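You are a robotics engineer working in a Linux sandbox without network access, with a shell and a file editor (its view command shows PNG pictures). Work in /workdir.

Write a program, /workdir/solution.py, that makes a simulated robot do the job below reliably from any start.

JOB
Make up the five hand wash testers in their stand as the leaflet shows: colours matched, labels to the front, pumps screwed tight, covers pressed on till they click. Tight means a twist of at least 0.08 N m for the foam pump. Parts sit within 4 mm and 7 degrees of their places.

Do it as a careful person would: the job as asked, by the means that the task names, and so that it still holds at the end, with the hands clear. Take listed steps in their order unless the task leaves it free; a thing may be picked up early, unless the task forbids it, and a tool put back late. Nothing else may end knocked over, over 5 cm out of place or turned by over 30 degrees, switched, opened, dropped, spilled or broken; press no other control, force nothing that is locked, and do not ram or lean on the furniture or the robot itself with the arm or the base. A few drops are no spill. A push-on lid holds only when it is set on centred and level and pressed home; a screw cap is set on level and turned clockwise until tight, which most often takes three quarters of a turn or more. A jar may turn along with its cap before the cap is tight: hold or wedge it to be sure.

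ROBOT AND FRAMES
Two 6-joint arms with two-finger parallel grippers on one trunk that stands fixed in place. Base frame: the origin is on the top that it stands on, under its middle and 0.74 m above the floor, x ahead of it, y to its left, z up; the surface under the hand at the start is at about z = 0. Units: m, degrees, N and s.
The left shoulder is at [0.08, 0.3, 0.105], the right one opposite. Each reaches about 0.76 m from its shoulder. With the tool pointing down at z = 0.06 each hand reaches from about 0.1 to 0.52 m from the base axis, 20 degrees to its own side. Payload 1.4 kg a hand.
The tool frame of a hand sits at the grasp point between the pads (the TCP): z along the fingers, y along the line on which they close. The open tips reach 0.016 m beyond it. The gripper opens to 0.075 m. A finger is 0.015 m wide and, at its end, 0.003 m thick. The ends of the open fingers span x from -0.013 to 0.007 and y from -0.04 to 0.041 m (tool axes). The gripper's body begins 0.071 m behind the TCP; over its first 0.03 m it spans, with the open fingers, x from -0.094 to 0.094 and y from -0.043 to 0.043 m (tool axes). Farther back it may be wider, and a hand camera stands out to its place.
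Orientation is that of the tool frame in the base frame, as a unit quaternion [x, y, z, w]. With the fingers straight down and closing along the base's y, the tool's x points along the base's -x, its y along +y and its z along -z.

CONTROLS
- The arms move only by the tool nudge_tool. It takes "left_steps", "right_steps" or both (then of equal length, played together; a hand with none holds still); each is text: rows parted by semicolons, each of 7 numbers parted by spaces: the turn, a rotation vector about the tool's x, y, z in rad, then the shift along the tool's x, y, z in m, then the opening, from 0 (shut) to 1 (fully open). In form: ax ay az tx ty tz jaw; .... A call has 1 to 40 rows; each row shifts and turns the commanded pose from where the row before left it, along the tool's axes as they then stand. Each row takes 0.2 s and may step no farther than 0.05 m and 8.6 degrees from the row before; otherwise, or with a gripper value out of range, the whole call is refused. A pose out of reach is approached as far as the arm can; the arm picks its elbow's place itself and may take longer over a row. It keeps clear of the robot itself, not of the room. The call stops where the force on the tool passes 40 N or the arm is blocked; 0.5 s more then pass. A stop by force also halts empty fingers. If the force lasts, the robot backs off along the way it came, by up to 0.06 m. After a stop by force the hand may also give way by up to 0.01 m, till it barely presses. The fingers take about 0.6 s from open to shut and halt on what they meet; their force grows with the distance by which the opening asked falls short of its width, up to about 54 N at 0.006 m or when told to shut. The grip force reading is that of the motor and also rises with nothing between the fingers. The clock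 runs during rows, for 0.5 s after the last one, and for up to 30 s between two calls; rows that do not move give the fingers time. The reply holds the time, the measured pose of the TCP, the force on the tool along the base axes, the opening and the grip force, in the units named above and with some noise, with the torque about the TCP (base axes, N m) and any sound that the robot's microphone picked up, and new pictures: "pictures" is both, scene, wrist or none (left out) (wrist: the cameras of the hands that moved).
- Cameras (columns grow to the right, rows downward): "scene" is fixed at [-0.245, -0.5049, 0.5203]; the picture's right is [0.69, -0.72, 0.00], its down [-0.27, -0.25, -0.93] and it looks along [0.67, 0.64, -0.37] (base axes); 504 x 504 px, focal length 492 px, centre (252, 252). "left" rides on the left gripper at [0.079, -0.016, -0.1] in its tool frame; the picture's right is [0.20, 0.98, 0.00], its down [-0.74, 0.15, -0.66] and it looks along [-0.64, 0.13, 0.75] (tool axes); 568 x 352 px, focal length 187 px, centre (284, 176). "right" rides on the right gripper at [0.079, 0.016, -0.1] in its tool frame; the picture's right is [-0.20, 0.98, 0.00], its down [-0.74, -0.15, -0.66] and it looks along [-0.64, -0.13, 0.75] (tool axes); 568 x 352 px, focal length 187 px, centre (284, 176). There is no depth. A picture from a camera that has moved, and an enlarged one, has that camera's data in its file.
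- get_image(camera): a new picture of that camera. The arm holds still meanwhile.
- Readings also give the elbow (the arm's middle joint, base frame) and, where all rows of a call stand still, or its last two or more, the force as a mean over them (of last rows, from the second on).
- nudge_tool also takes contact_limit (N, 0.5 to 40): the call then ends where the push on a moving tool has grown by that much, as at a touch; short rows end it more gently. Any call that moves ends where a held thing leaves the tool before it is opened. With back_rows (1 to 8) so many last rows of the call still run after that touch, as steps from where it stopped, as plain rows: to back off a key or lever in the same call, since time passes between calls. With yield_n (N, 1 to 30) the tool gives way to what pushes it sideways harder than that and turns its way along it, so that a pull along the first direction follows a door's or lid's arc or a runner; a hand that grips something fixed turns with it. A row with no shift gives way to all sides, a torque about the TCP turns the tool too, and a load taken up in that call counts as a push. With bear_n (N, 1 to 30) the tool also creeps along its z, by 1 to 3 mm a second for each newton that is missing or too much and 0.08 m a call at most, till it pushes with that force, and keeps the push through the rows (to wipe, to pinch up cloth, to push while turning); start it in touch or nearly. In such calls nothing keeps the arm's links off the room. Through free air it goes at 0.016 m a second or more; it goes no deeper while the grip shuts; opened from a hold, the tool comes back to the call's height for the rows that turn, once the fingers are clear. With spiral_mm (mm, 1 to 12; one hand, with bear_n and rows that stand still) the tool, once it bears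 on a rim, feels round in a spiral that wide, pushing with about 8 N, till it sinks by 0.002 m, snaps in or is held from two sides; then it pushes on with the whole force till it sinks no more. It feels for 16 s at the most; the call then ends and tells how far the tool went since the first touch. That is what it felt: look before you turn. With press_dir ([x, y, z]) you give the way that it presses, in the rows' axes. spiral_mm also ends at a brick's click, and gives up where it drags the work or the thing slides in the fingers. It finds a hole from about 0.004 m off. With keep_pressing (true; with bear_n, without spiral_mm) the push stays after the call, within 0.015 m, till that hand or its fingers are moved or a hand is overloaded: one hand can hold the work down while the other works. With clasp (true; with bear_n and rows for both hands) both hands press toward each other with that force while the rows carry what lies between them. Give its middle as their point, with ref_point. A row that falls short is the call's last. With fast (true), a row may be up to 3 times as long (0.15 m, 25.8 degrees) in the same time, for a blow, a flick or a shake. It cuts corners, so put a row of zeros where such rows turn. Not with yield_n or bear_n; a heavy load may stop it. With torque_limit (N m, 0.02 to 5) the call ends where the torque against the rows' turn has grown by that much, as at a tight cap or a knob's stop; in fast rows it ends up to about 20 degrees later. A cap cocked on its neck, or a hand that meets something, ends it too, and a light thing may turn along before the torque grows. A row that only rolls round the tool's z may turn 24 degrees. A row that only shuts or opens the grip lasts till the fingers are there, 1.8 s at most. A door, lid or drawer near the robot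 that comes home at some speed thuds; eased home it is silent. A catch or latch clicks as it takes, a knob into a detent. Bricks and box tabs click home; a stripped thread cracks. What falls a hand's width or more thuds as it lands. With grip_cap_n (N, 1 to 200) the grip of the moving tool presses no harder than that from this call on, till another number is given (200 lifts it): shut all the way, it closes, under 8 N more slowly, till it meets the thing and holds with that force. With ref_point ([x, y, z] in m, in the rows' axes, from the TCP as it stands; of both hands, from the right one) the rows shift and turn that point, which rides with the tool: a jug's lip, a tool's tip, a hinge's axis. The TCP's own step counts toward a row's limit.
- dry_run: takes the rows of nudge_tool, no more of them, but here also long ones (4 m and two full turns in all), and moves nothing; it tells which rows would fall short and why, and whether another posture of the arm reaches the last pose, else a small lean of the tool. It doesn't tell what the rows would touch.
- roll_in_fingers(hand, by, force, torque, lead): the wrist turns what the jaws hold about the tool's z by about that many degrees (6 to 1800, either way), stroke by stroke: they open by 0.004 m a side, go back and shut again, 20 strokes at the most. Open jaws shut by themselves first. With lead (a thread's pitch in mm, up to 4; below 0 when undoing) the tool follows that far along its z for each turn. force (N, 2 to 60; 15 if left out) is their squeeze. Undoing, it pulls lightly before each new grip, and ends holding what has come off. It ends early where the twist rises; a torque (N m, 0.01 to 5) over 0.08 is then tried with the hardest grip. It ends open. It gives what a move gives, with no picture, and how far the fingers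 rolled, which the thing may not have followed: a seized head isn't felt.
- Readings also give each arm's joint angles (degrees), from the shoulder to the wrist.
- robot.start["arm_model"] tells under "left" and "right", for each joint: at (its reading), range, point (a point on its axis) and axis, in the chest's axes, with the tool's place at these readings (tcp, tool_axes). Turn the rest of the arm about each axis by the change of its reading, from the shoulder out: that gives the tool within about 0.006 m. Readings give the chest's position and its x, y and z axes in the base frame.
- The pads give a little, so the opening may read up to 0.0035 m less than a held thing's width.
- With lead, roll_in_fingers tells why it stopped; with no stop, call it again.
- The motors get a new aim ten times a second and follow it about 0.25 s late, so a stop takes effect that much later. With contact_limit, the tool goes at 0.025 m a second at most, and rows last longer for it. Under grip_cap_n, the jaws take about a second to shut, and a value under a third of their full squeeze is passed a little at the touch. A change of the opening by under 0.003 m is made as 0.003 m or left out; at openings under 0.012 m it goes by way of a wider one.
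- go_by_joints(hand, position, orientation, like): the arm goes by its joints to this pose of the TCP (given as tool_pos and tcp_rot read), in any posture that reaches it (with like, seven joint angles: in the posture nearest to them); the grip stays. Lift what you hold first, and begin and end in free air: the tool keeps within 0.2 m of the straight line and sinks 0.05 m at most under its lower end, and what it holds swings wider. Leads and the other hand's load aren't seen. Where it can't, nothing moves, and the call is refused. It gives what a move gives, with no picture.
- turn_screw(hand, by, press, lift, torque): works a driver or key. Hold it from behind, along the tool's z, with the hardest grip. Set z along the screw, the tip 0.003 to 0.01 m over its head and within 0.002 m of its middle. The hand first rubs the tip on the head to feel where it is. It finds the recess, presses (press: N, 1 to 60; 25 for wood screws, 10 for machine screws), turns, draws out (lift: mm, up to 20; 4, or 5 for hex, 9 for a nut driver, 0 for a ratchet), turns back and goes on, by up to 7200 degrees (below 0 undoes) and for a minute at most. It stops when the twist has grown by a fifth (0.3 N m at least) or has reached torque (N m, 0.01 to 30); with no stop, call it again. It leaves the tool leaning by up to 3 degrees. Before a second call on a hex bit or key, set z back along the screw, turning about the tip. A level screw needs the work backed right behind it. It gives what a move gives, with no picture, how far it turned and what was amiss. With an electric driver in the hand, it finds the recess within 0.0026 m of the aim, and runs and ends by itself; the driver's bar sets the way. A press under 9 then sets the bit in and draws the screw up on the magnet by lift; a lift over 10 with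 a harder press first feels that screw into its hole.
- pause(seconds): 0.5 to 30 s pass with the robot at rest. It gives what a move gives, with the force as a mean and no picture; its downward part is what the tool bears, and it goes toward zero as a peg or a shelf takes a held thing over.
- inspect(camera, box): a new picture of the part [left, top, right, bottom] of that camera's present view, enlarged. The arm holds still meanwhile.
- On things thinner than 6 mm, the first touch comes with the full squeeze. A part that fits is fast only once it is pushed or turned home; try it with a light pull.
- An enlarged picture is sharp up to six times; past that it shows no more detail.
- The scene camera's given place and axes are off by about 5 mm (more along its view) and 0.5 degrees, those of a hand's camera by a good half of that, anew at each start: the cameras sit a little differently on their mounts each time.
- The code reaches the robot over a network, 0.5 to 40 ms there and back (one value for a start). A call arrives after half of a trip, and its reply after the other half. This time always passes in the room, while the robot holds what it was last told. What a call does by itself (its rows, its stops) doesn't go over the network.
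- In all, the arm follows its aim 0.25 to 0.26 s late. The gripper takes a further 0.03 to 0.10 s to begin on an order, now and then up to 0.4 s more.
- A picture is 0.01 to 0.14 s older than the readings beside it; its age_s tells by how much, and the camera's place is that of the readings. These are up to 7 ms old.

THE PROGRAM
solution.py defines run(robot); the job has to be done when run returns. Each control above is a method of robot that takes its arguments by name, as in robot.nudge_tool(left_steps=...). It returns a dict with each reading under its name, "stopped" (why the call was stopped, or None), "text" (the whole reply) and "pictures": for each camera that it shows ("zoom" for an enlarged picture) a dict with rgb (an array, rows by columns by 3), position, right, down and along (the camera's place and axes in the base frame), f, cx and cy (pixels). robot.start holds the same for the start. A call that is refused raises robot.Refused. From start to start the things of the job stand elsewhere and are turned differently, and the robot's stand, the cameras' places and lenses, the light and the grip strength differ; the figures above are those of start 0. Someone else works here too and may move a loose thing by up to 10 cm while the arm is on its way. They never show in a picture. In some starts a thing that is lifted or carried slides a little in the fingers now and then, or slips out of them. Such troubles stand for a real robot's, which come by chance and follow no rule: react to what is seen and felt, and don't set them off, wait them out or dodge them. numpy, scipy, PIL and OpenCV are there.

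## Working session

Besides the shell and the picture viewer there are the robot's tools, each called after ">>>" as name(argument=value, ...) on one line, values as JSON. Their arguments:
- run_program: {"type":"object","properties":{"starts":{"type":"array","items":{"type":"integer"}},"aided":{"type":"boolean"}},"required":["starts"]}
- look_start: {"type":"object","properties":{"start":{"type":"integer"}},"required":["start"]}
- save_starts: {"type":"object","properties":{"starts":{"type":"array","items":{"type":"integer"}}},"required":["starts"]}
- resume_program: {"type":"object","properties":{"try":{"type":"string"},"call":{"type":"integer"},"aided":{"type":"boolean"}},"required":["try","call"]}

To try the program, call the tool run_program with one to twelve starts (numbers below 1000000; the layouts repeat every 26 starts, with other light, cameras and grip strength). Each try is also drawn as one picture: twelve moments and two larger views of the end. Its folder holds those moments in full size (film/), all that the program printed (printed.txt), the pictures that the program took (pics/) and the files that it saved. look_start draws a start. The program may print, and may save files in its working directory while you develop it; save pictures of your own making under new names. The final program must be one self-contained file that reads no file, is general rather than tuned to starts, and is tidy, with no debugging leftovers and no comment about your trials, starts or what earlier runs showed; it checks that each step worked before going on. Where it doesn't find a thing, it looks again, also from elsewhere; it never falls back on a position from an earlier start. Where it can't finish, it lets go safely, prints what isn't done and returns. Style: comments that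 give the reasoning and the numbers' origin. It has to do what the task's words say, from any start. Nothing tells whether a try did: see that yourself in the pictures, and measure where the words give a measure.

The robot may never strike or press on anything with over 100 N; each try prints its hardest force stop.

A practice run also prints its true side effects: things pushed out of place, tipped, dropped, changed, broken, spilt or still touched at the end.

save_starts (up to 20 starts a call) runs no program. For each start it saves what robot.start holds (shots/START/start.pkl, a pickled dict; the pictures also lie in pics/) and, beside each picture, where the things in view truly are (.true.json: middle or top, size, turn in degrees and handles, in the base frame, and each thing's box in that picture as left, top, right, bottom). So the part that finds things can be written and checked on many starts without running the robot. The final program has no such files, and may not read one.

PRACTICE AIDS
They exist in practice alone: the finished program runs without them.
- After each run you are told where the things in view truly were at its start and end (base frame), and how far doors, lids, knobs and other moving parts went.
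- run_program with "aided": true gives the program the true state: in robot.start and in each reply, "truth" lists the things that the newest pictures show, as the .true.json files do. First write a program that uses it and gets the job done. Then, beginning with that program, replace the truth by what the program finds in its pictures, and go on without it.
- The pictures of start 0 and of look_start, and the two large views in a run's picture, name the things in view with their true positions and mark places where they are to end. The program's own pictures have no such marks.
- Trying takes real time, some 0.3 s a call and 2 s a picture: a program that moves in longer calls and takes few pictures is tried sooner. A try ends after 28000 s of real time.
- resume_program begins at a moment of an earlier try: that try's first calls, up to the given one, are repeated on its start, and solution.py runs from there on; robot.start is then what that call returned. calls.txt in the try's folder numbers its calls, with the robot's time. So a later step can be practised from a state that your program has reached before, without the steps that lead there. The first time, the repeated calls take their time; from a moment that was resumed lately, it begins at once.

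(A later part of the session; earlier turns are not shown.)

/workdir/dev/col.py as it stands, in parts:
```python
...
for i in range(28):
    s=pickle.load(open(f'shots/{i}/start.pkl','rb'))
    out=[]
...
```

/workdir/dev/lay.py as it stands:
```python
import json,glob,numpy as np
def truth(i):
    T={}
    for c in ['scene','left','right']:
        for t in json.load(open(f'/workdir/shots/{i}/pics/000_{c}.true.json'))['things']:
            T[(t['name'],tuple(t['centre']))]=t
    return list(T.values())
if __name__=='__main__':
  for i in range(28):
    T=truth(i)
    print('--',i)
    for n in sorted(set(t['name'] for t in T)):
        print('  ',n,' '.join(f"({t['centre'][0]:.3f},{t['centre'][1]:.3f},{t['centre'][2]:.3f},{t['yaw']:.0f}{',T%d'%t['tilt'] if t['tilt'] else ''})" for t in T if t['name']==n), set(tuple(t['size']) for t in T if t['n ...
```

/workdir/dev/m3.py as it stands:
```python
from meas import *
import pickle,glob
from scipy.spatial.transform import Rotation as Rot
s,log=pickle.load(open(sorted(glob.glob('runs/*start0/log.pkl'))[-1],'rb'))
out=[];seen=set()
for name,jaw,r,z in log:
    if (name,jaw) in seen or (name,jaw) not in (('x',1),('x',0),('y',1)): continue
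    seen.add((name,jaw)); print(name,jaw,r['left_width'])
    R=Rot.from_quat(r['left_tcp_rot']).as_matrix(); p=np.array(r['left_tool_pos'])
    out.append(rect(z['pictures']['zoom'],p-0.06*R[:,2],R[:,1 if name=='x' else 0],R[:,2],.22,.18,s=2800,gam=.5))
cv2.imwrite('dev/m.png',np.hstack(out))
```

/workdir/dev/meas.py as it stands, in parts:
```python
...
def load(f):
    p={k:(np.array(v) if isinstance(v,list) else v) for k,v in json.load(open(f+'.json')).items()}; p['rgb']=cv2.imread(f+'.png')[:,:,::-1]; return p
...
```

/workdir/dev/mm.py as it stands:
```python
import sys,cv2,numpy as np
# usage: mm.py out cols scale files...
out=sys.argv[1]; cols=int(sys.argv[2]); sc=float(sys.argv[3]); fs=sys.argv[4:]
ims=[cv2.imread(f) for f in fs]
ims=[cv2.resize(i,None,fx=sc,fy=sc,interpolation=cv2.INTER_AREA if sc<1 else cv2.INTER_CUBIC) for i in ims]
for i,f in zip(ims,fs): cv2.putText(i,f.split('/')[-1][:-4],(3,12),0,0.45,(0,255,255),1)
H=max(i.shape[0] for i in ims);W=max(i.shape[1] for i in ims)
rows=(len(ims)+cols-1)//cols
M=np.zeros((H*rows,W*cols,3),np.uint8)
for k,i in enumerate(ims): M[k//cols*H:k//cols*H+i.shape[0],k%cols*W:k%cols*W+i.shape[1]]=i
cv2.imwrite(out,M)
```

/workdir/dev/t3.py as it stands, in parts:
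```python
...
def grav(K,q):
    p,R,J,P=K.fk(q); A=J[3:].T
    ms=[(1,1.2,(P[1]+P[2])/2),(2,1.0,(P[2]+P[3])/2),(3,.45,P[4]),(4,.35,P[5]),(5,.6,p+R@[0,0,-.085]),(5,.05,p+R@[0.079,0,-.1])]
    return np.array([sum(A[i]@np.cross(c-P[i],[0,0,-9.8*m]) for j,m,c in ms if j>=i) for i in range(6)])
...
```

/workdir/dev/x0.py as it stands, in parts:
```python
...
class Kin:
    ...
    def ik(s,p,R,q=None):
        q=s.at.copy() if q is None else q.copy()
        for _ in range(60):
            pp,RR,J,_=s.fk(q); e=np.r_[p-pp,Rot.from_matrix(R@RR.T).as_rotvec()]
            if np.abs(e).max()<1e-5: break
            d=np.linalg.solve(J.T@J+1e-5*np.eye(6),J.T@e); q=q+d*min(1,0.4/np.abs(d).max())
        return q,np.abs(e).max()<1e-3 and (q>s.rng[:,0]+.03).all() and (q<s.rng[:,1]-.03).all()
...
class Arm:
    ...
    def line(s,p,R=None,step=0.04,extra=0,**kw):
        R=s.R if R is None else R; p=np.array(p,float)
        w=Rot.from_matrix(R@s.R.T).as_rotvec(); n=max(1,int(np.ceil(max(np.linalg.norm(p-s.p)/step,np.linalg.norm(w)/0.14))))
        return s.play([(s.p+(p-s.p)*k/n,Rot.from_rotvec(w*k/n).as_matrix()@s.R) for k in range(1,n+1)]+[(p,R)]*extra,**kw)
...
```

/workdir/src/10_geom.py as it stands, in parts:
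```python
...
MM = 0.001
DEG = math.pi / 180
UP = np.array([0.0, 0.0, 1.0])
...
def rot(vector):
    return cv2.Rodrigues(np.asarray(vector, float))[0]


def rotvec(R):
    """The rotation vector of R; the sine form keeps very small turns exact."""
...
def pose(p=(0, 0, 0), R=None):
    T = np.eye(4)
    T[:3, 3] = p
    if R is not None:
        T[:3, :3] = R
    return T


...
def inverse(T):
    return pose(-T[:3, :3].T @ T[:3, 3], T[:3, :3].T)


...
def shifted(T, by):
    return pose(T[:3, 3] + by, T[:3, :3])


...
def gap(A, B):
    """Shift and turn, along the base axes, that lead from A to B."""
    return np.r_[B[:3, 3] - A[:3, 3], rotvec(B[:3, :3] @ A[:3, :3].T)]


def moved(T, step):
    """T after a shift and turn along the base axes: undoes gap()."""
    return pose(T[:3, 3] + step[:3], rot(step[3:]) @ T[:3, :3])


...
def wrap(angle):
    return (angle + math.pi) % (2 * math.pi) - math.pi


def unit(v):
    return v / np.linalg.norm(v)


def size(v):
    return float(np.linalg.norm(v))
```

>>> run_program(starts=[0], aided=true)

```text
start 0: the program ran to its end; ended at 30 s after 23 calls; force stops 0; side effects: none; picture: runs/008_start0/film.png
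truly, at the start (base frame, m): tester stand middle [0.286, 0.166, 0.017], turned -97.0 degrees; tester bottle middle [0.444, 0.204, 0.044], turned -13.0 degrees; tester bottle middle [0.251, 0.459, 0.044], turned 131.0 degrees; tester bottle middle [0.442, 0.346, 0.044], turned 136.0 degrees; tester bottle middle [0.46, 0.452, 0.044], turned 71.0 degrees; tester bottle middle [0.529, 0.442, 0.044], turned -170.0 degrees; foam pump middle [0.425, 0.03, 0.065], turned -98.0 degrees; pump cover middle [0.381, 0.318, 0.017], turned 85.0 degrees; foam pump middle [0.405, -0.119, 0.065], turned -48.0 degrees; pump cover middle [0.429, 0.264, 0.017], turned 111.0 degrees; foam pump middle [0.432, 0.079, 0.065], turned 2.0 degrees; pump cover middle [0.396, 0.422, 0.017], turned 76.0 degrees; foam pump middle [0.418, -0.02, 0.065], turned 52.0 degrees; pump cover middle [0.416, 0.145, 0.017], turned 96.0 degrees; foam pump middle [0.411, -0.069, 0.065], turned 102.0 degrees; pump cover middle [0.349, 0.492, 0.017], turned -128.0 degrees
truly, at the end (base frame, m): tester stand middle [0.286, 0.166, 0.017], turned -97.0 degrees; tester bottle middle [0.444, 0.204, 0.044], turned -13.0 degrees; tester bottle middle [0.251, 0.459, 0.044], turned 131.0 degrees; tester bottle middle [0.442, 0.346, 0.044], turned 136.0 degrees; tester bottle middle [0.46, 0.452, 0.044], turned 71.0 degrees; tester bottle middle [0.529, 0.442, 0.044], turned -170.0 degrees; foam pump middle [0.425, 0.03, 0.065], turned -98.0 degrees; pump cover middle [0.381, 0.318, 0.017], turned 85.0 degrees; foam pump middle [0.405, -0.119, 0.065], turned -48.0 degrees; pump cover middle [0.429, 0.264, 0.017], turned 111.0 degrees; foam pump middle [0.432, 0.079, 0.065], turned 2.0 degrees; pump cover middle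 [0.396, 0.422, 0.017], turned 76.0 degrees; foam pump middle [0.418, -0.02, 0.065], turned 52.0 degrees; pump cover middle [0.416, 0.145, 0.017], turned 96.0 degrees; foam pump middle [0.411, -0.069, 0.065], turned 102.0 degrees; pump cover middle [0.349, 0.492, 0.017], turned -128.0 degrees
no y
```

```bash
cd /workdir; python3 dev/m3.py;  python3 dev/mm.py dev/m2.png 3 1 $(ls runs/008_start0/pics/*left.png | sed -n 2,4p)
```

```text
x 1 0.0749
x 0 0.0
y 1 0.0749
```

View /workdir/dev/m.png

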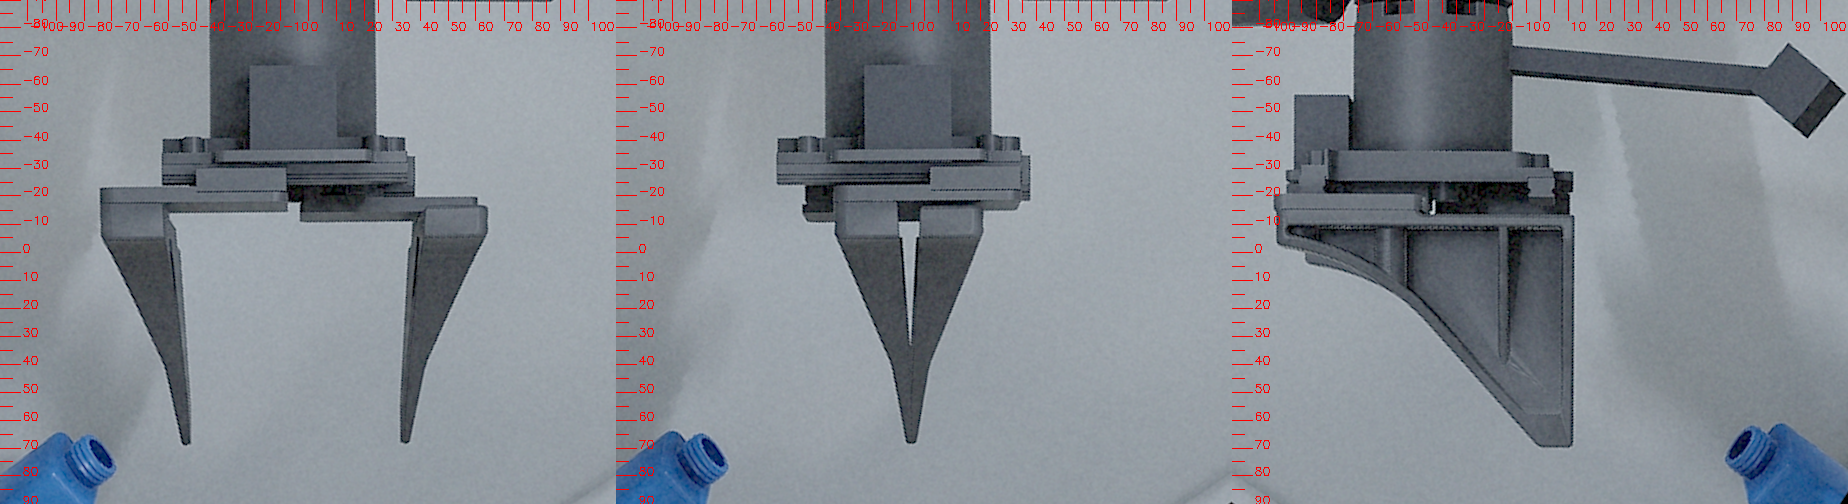

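View /workdir/dev/m2.png

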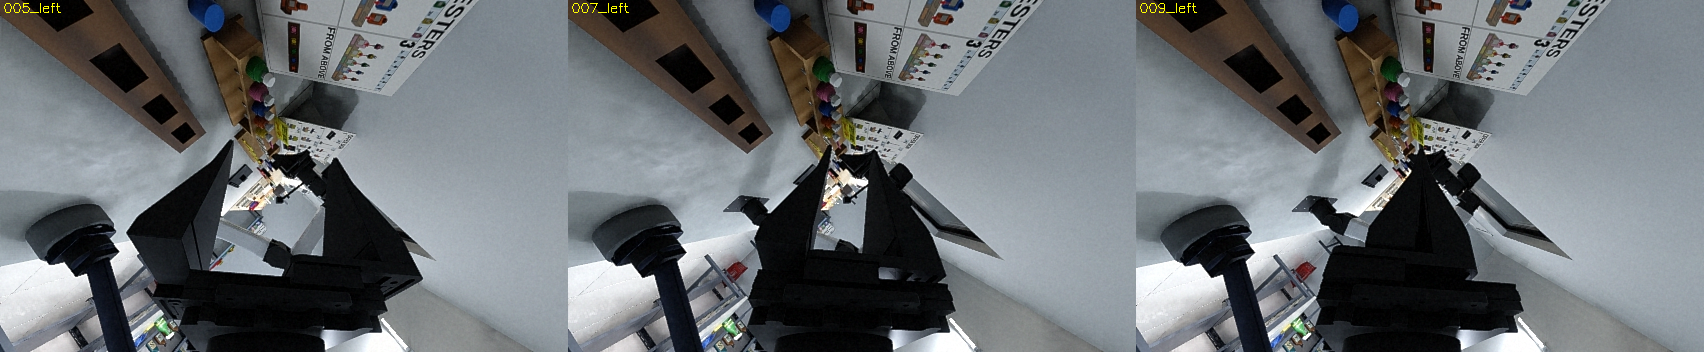

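```bash
cd /workdir
cat > dev/t6.py <<'E'
exec(open('/workdir/dev/t3.py').read().split('for st in T:')[0])
from scipy.spatial.transform import Rotation as Rot
for st in (3,6,9):
  s,log=pickle.load(open(f'runs/006_start{st}/log.pkl','rb'))
  for h in ('left','right'):
    K=Kin(s['arm_model'][h],np.array(s['chest position'])); qp=K.at; L=[];Dq=[];G=[];E=[]
    for hh,pc,Rc,r in log:
        if hh!=h: continue
        q=np.radians(np.array(r[h+'_joint angles'])[[0,1,3,4,5,6]]); qm,_=K.ik(np.array(r[h+'_tool_pos']),Rot.from_quat(r[h+'_tcp_rot']).as_matrix(),q); qc,_=K.ik(pc,Rc,q)
        L.append((qc-qm)/DEG);Dq.append(qm-qp);G.append(grav(K,q));qp=qm;E.append((pc-r[h+'_tool_pos'])/MM)
    L=np.array(L);Dq=np.array(Dq);G=np.array(G)
    c=[np.linalg.lstsq(np.c_[np.ones(len(L)),np.sign(Dq[:,j])],L[:,j],rcond=None)[0] for j in range(6)]
    print(st,h[0],'mean',np.array(c)[:,0],'dir',np.array(c)[:,1],'rest',np.array([np.std(L[:,j]-c[j][0]-c[j][1]*np.sign(Dq[:,j])) for j in range(6)]),'xyz',np.mean(E,0),np.std(E,0))
    if st==9 and h=='left':
        for l,d in list(zip(L,Dq))[:12]: print('    ',l,np.round(d/DEG))
E
python3 dev/t6.py
```

```text
3 l mean [ 1.33 -1.72  1.65 -1.33 -1.36 -0.4 ] dir [0.29 0.31 0.36 0.62 0.4  0.24] rest [0.47 0.55 0.41 0.32 0.45 0.32] xyz [-7.87 -5.42 -1.  ] [2.15 3.34 1.58]
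3 r mean [ 0.39 -0.43  0.39 -0.6   0.61 -0.22] dir [0.24 0.6  0.63 0.57 0.48 0.52] rest [0.17 0.21 0.34 0.31 0.32 0.18] xyz [0.02 0.54 0.52] [1.46 1.47 2.36]
6 l mean [-0.19  0.62 -2.82  2.32 -0.24 -0.2 ] dir [0.32 0.41 0.62 0.44 0.16 0.43] rest [0.22 0.4  0.33 0.41 0.43 0.19] xyz [-0.   -0.47  9.7 ] [2.24 2.38 1.88]
6 r mean [-0.23  0.71 -3.49  2.75 -0.24 -0.11] dir [0.14 0.53 0.72 0.54 0.48 0.42] rest [0.19 0.38 0.5  0.28 0.19 0.3 ] xyz [ 0.86  0.   12.16] [1.95 2.26 1.87]
9 l mean [ 0.07 -0.09 -0.03 -0.04  0.06  0.03] dir [0.24 0.57 0.57 0.63 0.39 0.41] rest [0.24 0.25 0.29 0.31 0.29 0.2 ] xyz [-0.07 -0.28  0.49] [2.05 2.48 1.48]
     [ 0.33 -0.55  0.83  0.27  0.62  0.34] [ 43. -44.  32.   6.  -0.   7.]
     [ 0.06  0.68 -0.92  0.14  0.37 -0.37] [ -2.  12. -11.  -0.   1. -75.]
     [ 0.47 -0.83  1.33 -1.15 -0.34  0.3 ] [ 37. -22.  16. -10.  -5.   3.]
     [-0.22  0.45 -0.81 -0.47 -0.47 -0.4 ] [-26.  17. -10.  -7.  -2. -13.]
     [ 0.88 -1.6   0.32  1.    0.55  0.47] [ 12. -18.  12.   5.  11.  95.]
     [ 0.21  0.44 -0.74  0.46  0.47 -0.61] [ 16.  20. -10.   0.   2. -57.]
     [-0.21 -0.24 -0.1   1.06 -0.56 -0.02] [-27. -10.   3.   6.  -5. -22.]
     [-0.13 -0.54  0.38 -0.61 -0.47  0.63] [-7. -5.  9. -2. -1. 60.]
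     [ 0.12  0.35 -0.48  0.19  0.24  0.38] [12.  8. -6.  0.  0. 53.]
     [ 0.23  0.43 -0.66 -0.63  0.21 -0.54] [  9.  12.  -9.  -1.  -0. -19.]
     [ 0.45 -0.65  0.59  0.6   0.7   1.05] [-8. -8.  1.  4.  2. 43.]
     [ 0.32 -0.54  0.4  -0.54  0.46 -0.52] [ 5. -2.  3. -4.  1. -6.]
9 r mean [ 0.01 -0.15  0.09 -0.02 -0.08 -0.15] dir [0.17 0.4  0.55 0.68 0.38 0.6 ] rest [0.28 0.19 0.25 0.23 0.25 0.25] xyz [-0.62 -0.4  -0.17] [1.41 2.11 2.02]
```

```bash
cd /workdir
cat > src/40_chain.py <<'E'
# ---------------------------------------------------------------- kinematics

REAL_JOINTS = [0, 1, 3, 4, 5, 6]    # the third of the seven readings is a dummy


def turns(axis, angles):
    """Rotation matrices about one axis for an array of angles."""
    K = np.cross(np.eye(3), axis)
    a = np.asarray(angles)[..., None, None]
    return np.eye(3) + np.sin(a) * K + (1 - np.cos(a)) * (K @ K)


def spin(R, v):
    return (R @ np.asarray(v)[..., None])[..., 0]


def angle_about(axis, a, b):
    """The turn about axis that brings a in line with b."""
    return np.arctan2(np.cross(a, b) @ axis, (a * b).sum(-1) - (a @ axis) * (b @ axis))


class Chain:
    """One arm's geometry as the robot describes it. All methods take whole arrays of poses."""

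    def __init__(self, model, chest):
        self.at = np.radians(model["at"])[REAL_JOINTS]
        self.low, self.high = np.radians(model["range"])[REAL_JOINTS].T
        self.points = np.array(model["point"])[REAL_JOINTS] + chest
        self.axes = np.array([unit(a) for a in np.array(model["axis"])[REAL_JOINTS]])
        self.home = pose(np.add(model["tcp"], chest), rot(rotvec(np.array(model["tool_axes"]).T)))
        # The last two axes cross in the plane of the arm, which allows a solution in closed form.
        self.wrist = self.points[5] + self.axes[5] * ((self.points[4] - self.points[5]) @ self.axes[5])

    def links(self, q):
        """How each link has moved from where the model shows it."""
        T = np.zeros(q.shape + (4, 4))
        for i in range(6):
            R = turns(self.axes[i], q[..., i] - self.at[i])
            T[..., i, :3, :3], T[..., i, :3, 3], T[..., i, 3, 3] = R, self.points[i] - R @ self.points[i], 1
            if i:
                T[..., i, :, :] = T[..., i - 1, :, :] @ T[..., i, :, :]
        return T

    def forward(self, q):
        return self.links(q)[..., 5, :, :] @ self.home

    def screws(self, q, about=np.zeros(3)):
        """Shift of the point `about` and turn of the hand for a unit turn of each joint (6 by 6)."""
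        T = self.links(q)
        axes = spin(T[:, :3, :3], self.axes)
        points = spin(T[:, :3, :3], self.points) + T[:, :3, 3]
        return np.vstack([np.cross(axes, about - points).T, axes.T])

    def solve(self, T):
        """Joint angles, elbow up, for tool poses; not a number where a pose is too far off."""
        (p1, p2, p3, p4, _, _), (a1, a2, _, _, a5, a6) = self.points, self.axes
        D = T @ inverse(self.home)
        wrist = D[..., :3, :3] @ self.wrist + D[..., :3, 3]
        t1 = angle_about(a1, self.wrist - p1, wrist - p1)
        back = turns(a1, -t1)
        R = back @ D[..., :3, :3]
        side, across = a2 @ a6, a2 @ np.cross(a5, a6)
        t5 = (np.arcsin(np.clip((R @ a6) @ a2, -1, 1)) - math.asin(side)) * np.sign(across)
        R5 = turns(a5, t5)
        pitch = angle_about(a2, R5 @ a6, R @ a6)
        t6 = angle_about(a6, a2 @ R, a2 @ R5)
        reach = spin(back, wrist - p1) + p1 - turns(a2, pitch) @ (self.wrist - p4) - p2
        upper, fore = p3 - p2, p4 - p3
        bend = ((reach ** 2).sum(-1) - upper @ upper - fore @ fore) / (2 * size(upper) * size(fore))
        t3 = np.arccos(np.where(np.abs(bend) < 1, bend, np.nan)) - angle_about(a2, upper, fore)
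        t2 = angle_about(a2, upper + turns(a2, t3) @ fore, reach)
        return self.at + np.stack([t1, t2, t3, wrap(pitch - t2 - t3), t5, t6], -1)

    def room(self, q):
        """How far the tightest joint is from its end; below 0 where there is no solution."""
        return np.nan_to_num(np.minimum(q - self.low, self.high - q).min(-1), nan=-1.0)
E
cat > dev/x1.py <<'E'
import pickle
def quat(v):
    v=unit(np.array(v,float)); s=size(v[:3]); return rot(v[:3]/s*2*math.atan2(s,v[3]))
class XArm:
    def __init__(s,robot,h):
        s.r=robot;s.h=h;st=robot.start;s.c=Chain(st['arm_model'][h],np.array(st['chest position'])); s.read(st); s.aim=s.q.copy(); s.jaw=1; s.log=[]
    def read(s,r):
        h=s.h; s.last=r; q=np.radians(r[h+'_joint angles'])[REAL_JOINTS]; T=pose(r[h+'_tool_pos'],quat(r[h+'_tcp_rot']))
        W=1/np.array([.1*MM]*3+[.06*DEG]*3); J=s.c.screws(q,T[:3,3])*W[:,None]
        s.q=q+np.linalg.solve(J.T@J+np.eye(6)/(.04*DEG)**2,J.T@(W*gap(s.c.forward(q),T))); s.T=T
        s.tau=s.c.screws(s.q,T[:3,3]).T@np.r_[r.get(h+'_mean force',r[h+'_contact_force']),r[h+'_ft_torque']]
    def play(s,Q,tag='',**kw):
        F=s.c.forward(np.array([s.aim]+list(Q))); rows=[]
        for A,B in zip(F,F[1:]):
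            D=inverse(A)@B; rows.append(' '.join('%.6f'%v for v in np.r_[rotvec(D[:3,:3]),D[:3,3],s.jaw]))
        kw.setdefault('pictures','none'); q0=s.q; a0=s.aim
        s.read(s.r.nudge_tool(**{s.h+'_steps':';'.join(rows)},**kw)); s.aim=Q[-1]
        s.log.append(dict(tag=tag,q0=q0,a0=a0,Q=Q,q=s.q,tau=s.tau,text=s.last['text']))
    def to(s,q,n): return [s.aim+(q-s.aim)*k/n for k in range(1,n+1)]
def run(robot):
    rng=np.random.default_rng(0); a=XArm(robot,'left'); dl=np.array([.25,.55,.57,.6,.4,.42])*DEG
    def at(p,az=-60): return pose(p,rot(UP*az*DEG)@np.diag([-1,1,-1.]))
    a.play(a.to(a.c.solve(at([.36,.29,.15],0)),3)); T0=at([.17,.05,.10])
    a.play(a.to(a.c.solve(shifted(T0,UP*.05)),14));a.play(a.to(a.c.solve(T0),4))
    for mode in ('plain','comp','comp_relax','dither'):
        for i in range(14):
            T=moved(T0,np.r_[rng.normal(0,2*MM,3),rng.normal(0,.3*DEG,3)]); q=a.c.solve(T); sg=np.sign(q-a.q)*(np.abs(q-a.q)>.04*DEG)
            if mode=='plain': Q=[q,q]
            if mode=='comp': Q=[q+sg*dl]*2
            if mode=='comp_relax': Q=[q+sg*dl]*3+[q]
            if mode=='dither': Q=[q+sg*dl*k+(sg==0)*dl*k for k in (2,-1.8,1.5,-1.3,1.1,-.9,.6,0)]
            a.play(Q,mode); a.log[-1]['goal']=q
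    for i in range(12):
        q=a.c.solve(T0)+rng.normal(0,2*DEG,6); a.play([q]*5,'K')
    a.play(a.to(a.c.solve(at([.17,.05,.03])),4)); a.jaw=0; a.play([a.aim]*4)
    a.play(a.to(a.c.solve(at([.17,.05,.0])),6),'touch',contact_limit=5); a.play([a.aim]*4,'after')
    a.play([a.aim]*12,'bear',bear_n=15);a.play([a.aim]*4,'after')
    for i in range(6): a.play(a.to(a.c.solve(shifted(a.c.forward(a.aim),-UP*.007)),2)+[a.c.solve(shifted(a.c.forward(a.aim),-UP*.007))]*2,'push')
    a.play([a.aim]*4,'after')
    a.play(a.to(a.c.solve(shifted(a.c.forward(a.aim),UP*.08)),4),'up');a.play([a.aim]*4,'after')
    pickle.dump((robot.start['arm_model'],a.log),open('log.pkl','wb'))
E
cat src/10_geom.py src/40_chain.py dev/x1.py > solution.py; python3 - <<'E'
exec(open('/workdir/solution.py').read())
s=pickle.load(open('/workdir/shots/3/start.pkl','rb'))
for h in ('left','right'):
    c=Chain(s['arm_model'][h],np.array(s['chest position'])); q=c.at+np.random.uniform(-.8,.8,(1000,6)); print(np.nanmax(np.abs(c.solve(c.forward(q))-q),0)/DEG, np.nanmedian(np.abs(c.solve(c.forward(q))-q),0)/DEG)
E
```

```text
[0.20112287 0.01653748 0.0432383  0.06667591 0.19564696 0.07509347] [0.00134477 0.00089497 0.00202296 0.00180023 0.00059396 0.00104326]
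[0.13965501 0.01834417 0.04455696 0.03112027 0.11668563 0.08060121] [0.00106237 0.0016468  0.00459404 0.00422386 0.00043886 0.00079132]
```

>>> run_program(starts=[8], aided=true)

```text
start 8: the program ran to its end; ended at 118 s after 86 calls; force stops 1, the hardest at 43 N; side effects: none; picture: runs/009_start8/film.png
truly, at the start (base frame, m): tester stand middle [0.302, 0.087, 0.017], turned -95.0 degrees; tester bottle middle [0.52, 0.146, 0.044], turned -98.0 degrees; tester bottle middle [0.508, 0.381, 0.044], turned -173.0 degrees; tester bottle middle [0.479, 0.086, 0.044], turned 3.0 degrees; tester bottle middle [0.496, 0.246, 0.044], turned -102.0 degrees; tester bottle middle [0.298, 0.342, 0.044], turned 10.0 degrees; foam pump middle [0.5, -0.055, 0.065], turned -90.0 degrees; pump cover middle [0.398, 0.222, 0.017], turned 108.0 degrees; foam pump middle [0.496, -0.268, 0.017], turned -122.0 degrees; pump cover middle [0.408, 0.14, 0.017], turned 105.0 degrees; foam pump middle [0.5, -0.005, 0.065], turned 10.0 degrees; pump cover middle [0.379, 0.352, 0.017], turned 55.0 degrees; foam pump middle [0.5, -0.105, 0.065], turned 60.0 degrees; pump cover middle [0.388, 0.08, 0.017], turned 171.0 degrees; foam pump middle [0.5, -0.155, 0.065], turned 110.0 degrees; pump cover middle [0.436, 0.336, 0.017], turned 86.0 degrees
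truly, at the end (base frame, m): tester stand middle [0.302, 0.087, 0.017], turned -95.0 degrees; tester bottle middle [0.52, 0.146, 0.044], turned -98.0 degrees; tester bottle middle [0.508, 0.381, 0.044], turned -173.0 degrees; tester bottle middle [0.479, 0.086, 0.044], turned 3.0 degrees; tester bottle middle [0.496, 0.246, 0.044], turned -102.0 degrees; tester bottle middle [0.298, 0.342, 0.044], turned 10.0 degrees; foam pump middle [0.5, -0.055, 0.065], turned -90.0 degrees; pump cover middle [0.398, 0.222, 0.017], turned 108.0 degrees; foam pump middle [0.496, -0.268, 0.017], turned -122.0 degrees; pump cover middle [0.408, 0.14, 0.017], turned 105.0 degrees; foam pump middle [0.5, -0.005, 0.065], turned 10.0 degrees; pump cover middle [0.379, 0.352, 0.017], turned 55.0 degrees; foam pump middle [0.5, -0.105, 0.065], turned 60.0 degrees; pump cover middle [0.388, 0.08, 0.017], turned 171.0 degrees; foam pump middle [0.5, -0.155, 0.065], turned 110.0 degrees; pump cover middle [0.436, 0.336, 0.017], turned 86.0 degrees
```

```bash
cd /workdir; cat > dev/t7.py <<'E'
import glob
exec(open('/workdir/solution.py').read())
np.set_printoptions(precision=2,suppress=True,linewidth=160)
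m,log=pickle.load(open(sorted(glob.glob('runs/*/log.pkl'))[-1],'rb')); c=Chain(m['left'],np.array([0,0,.105]))
for mode in ('plain','comp','comp_relax','dither'):
    L=[l for l in log if l['tag']==mode]; E=np.array([gap(c.forward(l['goal']),c.forward(l['q'])) for l in L]); D=np.array([(l['goal']-l['q'])*np.sign(l['goal']-l['q0']) for l in L])/DEG
    print(mode,'rms mm',np.sqrt((E[:,:3]**2).mean(0))/MM,'short',D.mean(0),D.std(0))
L=[l for l in log if l['tag'] in('K','comp','plain')]; lag=np.array([l['Q'][-1]-l['q'] for l in L]); tau=np.array([l['tau'] for l in L])
print('K',np.array([np.polyfit(lag[:,j],tau[:,j],1) for j in range(6)]).T,'corr',np.array([np.corrcoef(lag[:,j],tau[:,j])[0,1] for j in range(6)]))
for l in log[-13:]:
    print(l['tag'],'lag',(l['Q'][-1]-l['q'])/DEG,'tau',l['tau'],'pos',c.forward(l['q'])[:3,3]*1000,[x for x in l['text'].split('\n') if 'left_mean' in x or not x.startswith(('left','right','chest','time'))])
E
python3 dev/t7.py
```

```text
plain rms mm [1.96 1.4  1.75] short [0.21 0.32 0.4  0.31 0.36 0.31] [0.11 0.27 0.25 0.14 0.29 0.15]
comp rms mm [0.78 1.01 0.85] short [-0.03  0.16  0.11 -0.02 -0.01 -0.02] [0.1  0.15 0.26 0.14 0.12 0.11]
comp_relax rms mm [0.94 0.49 1.16] short [ 0.04  0.17 -0.04 -0.02  0.13 -0.03] [0.14 0.11 0.23 0.14 0.11 0.14]
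dither rms mm [0.82 0.42 0.75] short [-0.    0.09  0.11  0.02  0.06 -0.01] [0.12 0.14 0.1  0.13 0.11 0.13]
K [[-20.3   16.21 -74.02  13.21   1.    -4.91]
 [ -0.02   0.03  -0.35  -0.03   0.01  -0.01]] corr [-0.56  0.67 -0.87  0.23  0.08 -0.59]
touch lag [ 0.07  1.83  2.39 -3.96  0.68 -0.33] tau [-0.15 -0.25  0.03  0.2   0.06 -0.04] pos [168.72  48.29  18.95] ["stopped in row 5 (left hand): the force on the tool changed by as much as was asked; the commanded pose now lies on the row's line, as far along as the tool got"]
after lag [ 0.08  1.82  2.41 -3.96  0.69 -0.21] tau [-0.12  0.08  0.36  0.28  0.01  0.02] pos [168.86  48.32  18.93] ['left_mean force: [-0.17, 1.11, 0.12]']
bear lag [ 0.05  1.76  2.29 -3.69  0.73 -0.34] tau [-0.13 -3.5  -3.05  0.14 -0.01  0.05] pos [168.67  47.88  18.08] ['left_mean force: [0.9, -1.37, 13.11]']
after lag [ 0.05  1.79  2.25 -3.66  0.73 -0.34] tau [-0.11 -4.2  -3.78  0.07 -0.05  0.06] pos [168.64  47.93  18.06] ['left_mean force: [1.15, -2.11, 15.64]']
push lag [ 0.07  2.56  2.95 -5.06  0.74 -0.33] tau [-0.   -5.44 -4.53  0.39 -0.11  0.07] pos [168.73  47.89  17.7 ] ['left_mean force: [0.57, -1.65, 20.55]']
push lag [ 0.11  3.4   3.5  -6.41  0.72 -0.32] tau [ 0.02 -6.56 -5.32  0.65 -0.11  0.06] pos [168.77  48.37  17.05] ['left_mean force: [0.48, -1.54, 25.2]']
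push lag [-0.    4.23  3.92 -7.86  0.67 -0.42] tau [-0.06 -7.3  -5.57  1.13 -0.09  0.06] pos [167.79  49.45  15.97] ['left_mean force: [0.32, -0.58, 28.91]']
push lag [ 0.01  4.78  4.43 -9.2   0.7  -0.41] tau [-0.15 -7.93 -5.9   1.46 -0.09  0.04] pos [167.46  50.09  13.86] ['left_mean force: [0.51, -0.2, 31.96]']
push lag [ -0.14   5.68   4.79 -10.42   0.69  -0.41] tau [-0.11 -9.41 -7.25  1.54 -0.18  0.04] pos [166.7   50.12  12.7 ] ['left_mean force: [0.88, -1.21, 37.82]']
push lag [  0.07   7.45   5.97 -14.19   0.81  -0.33] tau [ 0.06 -0.13 -0.02  0.17 -0.06  0.01] pos [165.44  54.56  19.96] ['stops so far: 1, the hardest at 43 N', 'stopped in row 2 (left hand): the force on the tool passed its limit at 43 N (the readings are from after the stop); the commanded pose is now the measured one']
after lag [  0.07   7.42   5.97 -13.1    0.8   -0.33] tau [-0.03 -0.36 -0.18  0.22 -0.01  0.01] pos [167.33  50.49  18.96] ['left_mean force: [-0.03, 0.25, 1.83]', 'stops so far: 1, the hardest at 43 N']
up lag [  0.31   2.41   8.02 -11.08   0.77  -0.04] tau [ 0.01  0.25  0.12 -0.22  0.01 -0.01] pos [168.29  51.81  85.4 ] ['stops so far: 1, the hardest at 43 N']
after lag [  0.29   2.42   8.02 -11.02   0.77   0.  ] tau [-0.13  0.39  0.34 -0.08  0.07 -0.03] pos [168.37  51.59  85.35] ['left_mean force: [0.42, 0.33, -1.68]', 'stops so far: 1, the hardest at 43 N']
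```

```bash
cd /workdir
cat > dev/m4.py <<'E'
from meas import *
from lay import truth
import pickle
out=[]
for i in (5,0,15,18,6,11,4,13):
    s=pickle.load(open(f'shots/{i}/start.pkl','rb')); 
    U,V=np.meshgrid(0.7-np.arange(700)/500,0.8-np.arange(450)/500); X=np.stack([V,U,0*U],-1); ims=[]
    for c in ('scene','left','right'):
        p=s['pictures'][c]; d=X-p['position']; z=np.maximum(d@p['along'],1e-3)
        ims.append(cv2.remap(np.ascontiguousarray(p['rgb']),(p['cx']-.5+p['f']*(d@p['right'])/z).astype('f4'),(p['cy']-.5+p['f']*(d@p['down'])/z).astype('f4'),cv2.INTER_LINEAR))
    im=np.where(ims[0].sum(2,keepdims=True)>0,ims[0],np.maximum(ims[1],ims[2]))
    im=(255*(im/255.)**.7).astype(np.uint8)[:,:,::-1].copy()
    for k in range(-7,8):
        cv2.line(im,(350-50*k,0),(350-50*k,8),(0,0,255));cv2.line(im,(0,400-50*k),(8,400-50*k),(0,0,255)); cv2.putText(im,str(k),(350-50*k,20),0,.4,(0,0,255));cv2.putText(im,str(k),(10,400-50*k),0,.4,(0,0,255))
    for t in truth(i): cv2.circle(im,(int(350-500*t['centre'][1]),int(400-500*t['centre'][0])),3,(255,255,0),-1)
    cv2.putText(im,str(i),(660,440),0,.8,(0,0,255),2)
    out.append(im[:,:620] if 0 else im)
cv2.imwrite('dev/m.png',np.vstack([np.hstack(out[k:k+2]) for k in (0,2,4,6)]))
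E
python3 dev/m4.py
```

```text
(no output)
```

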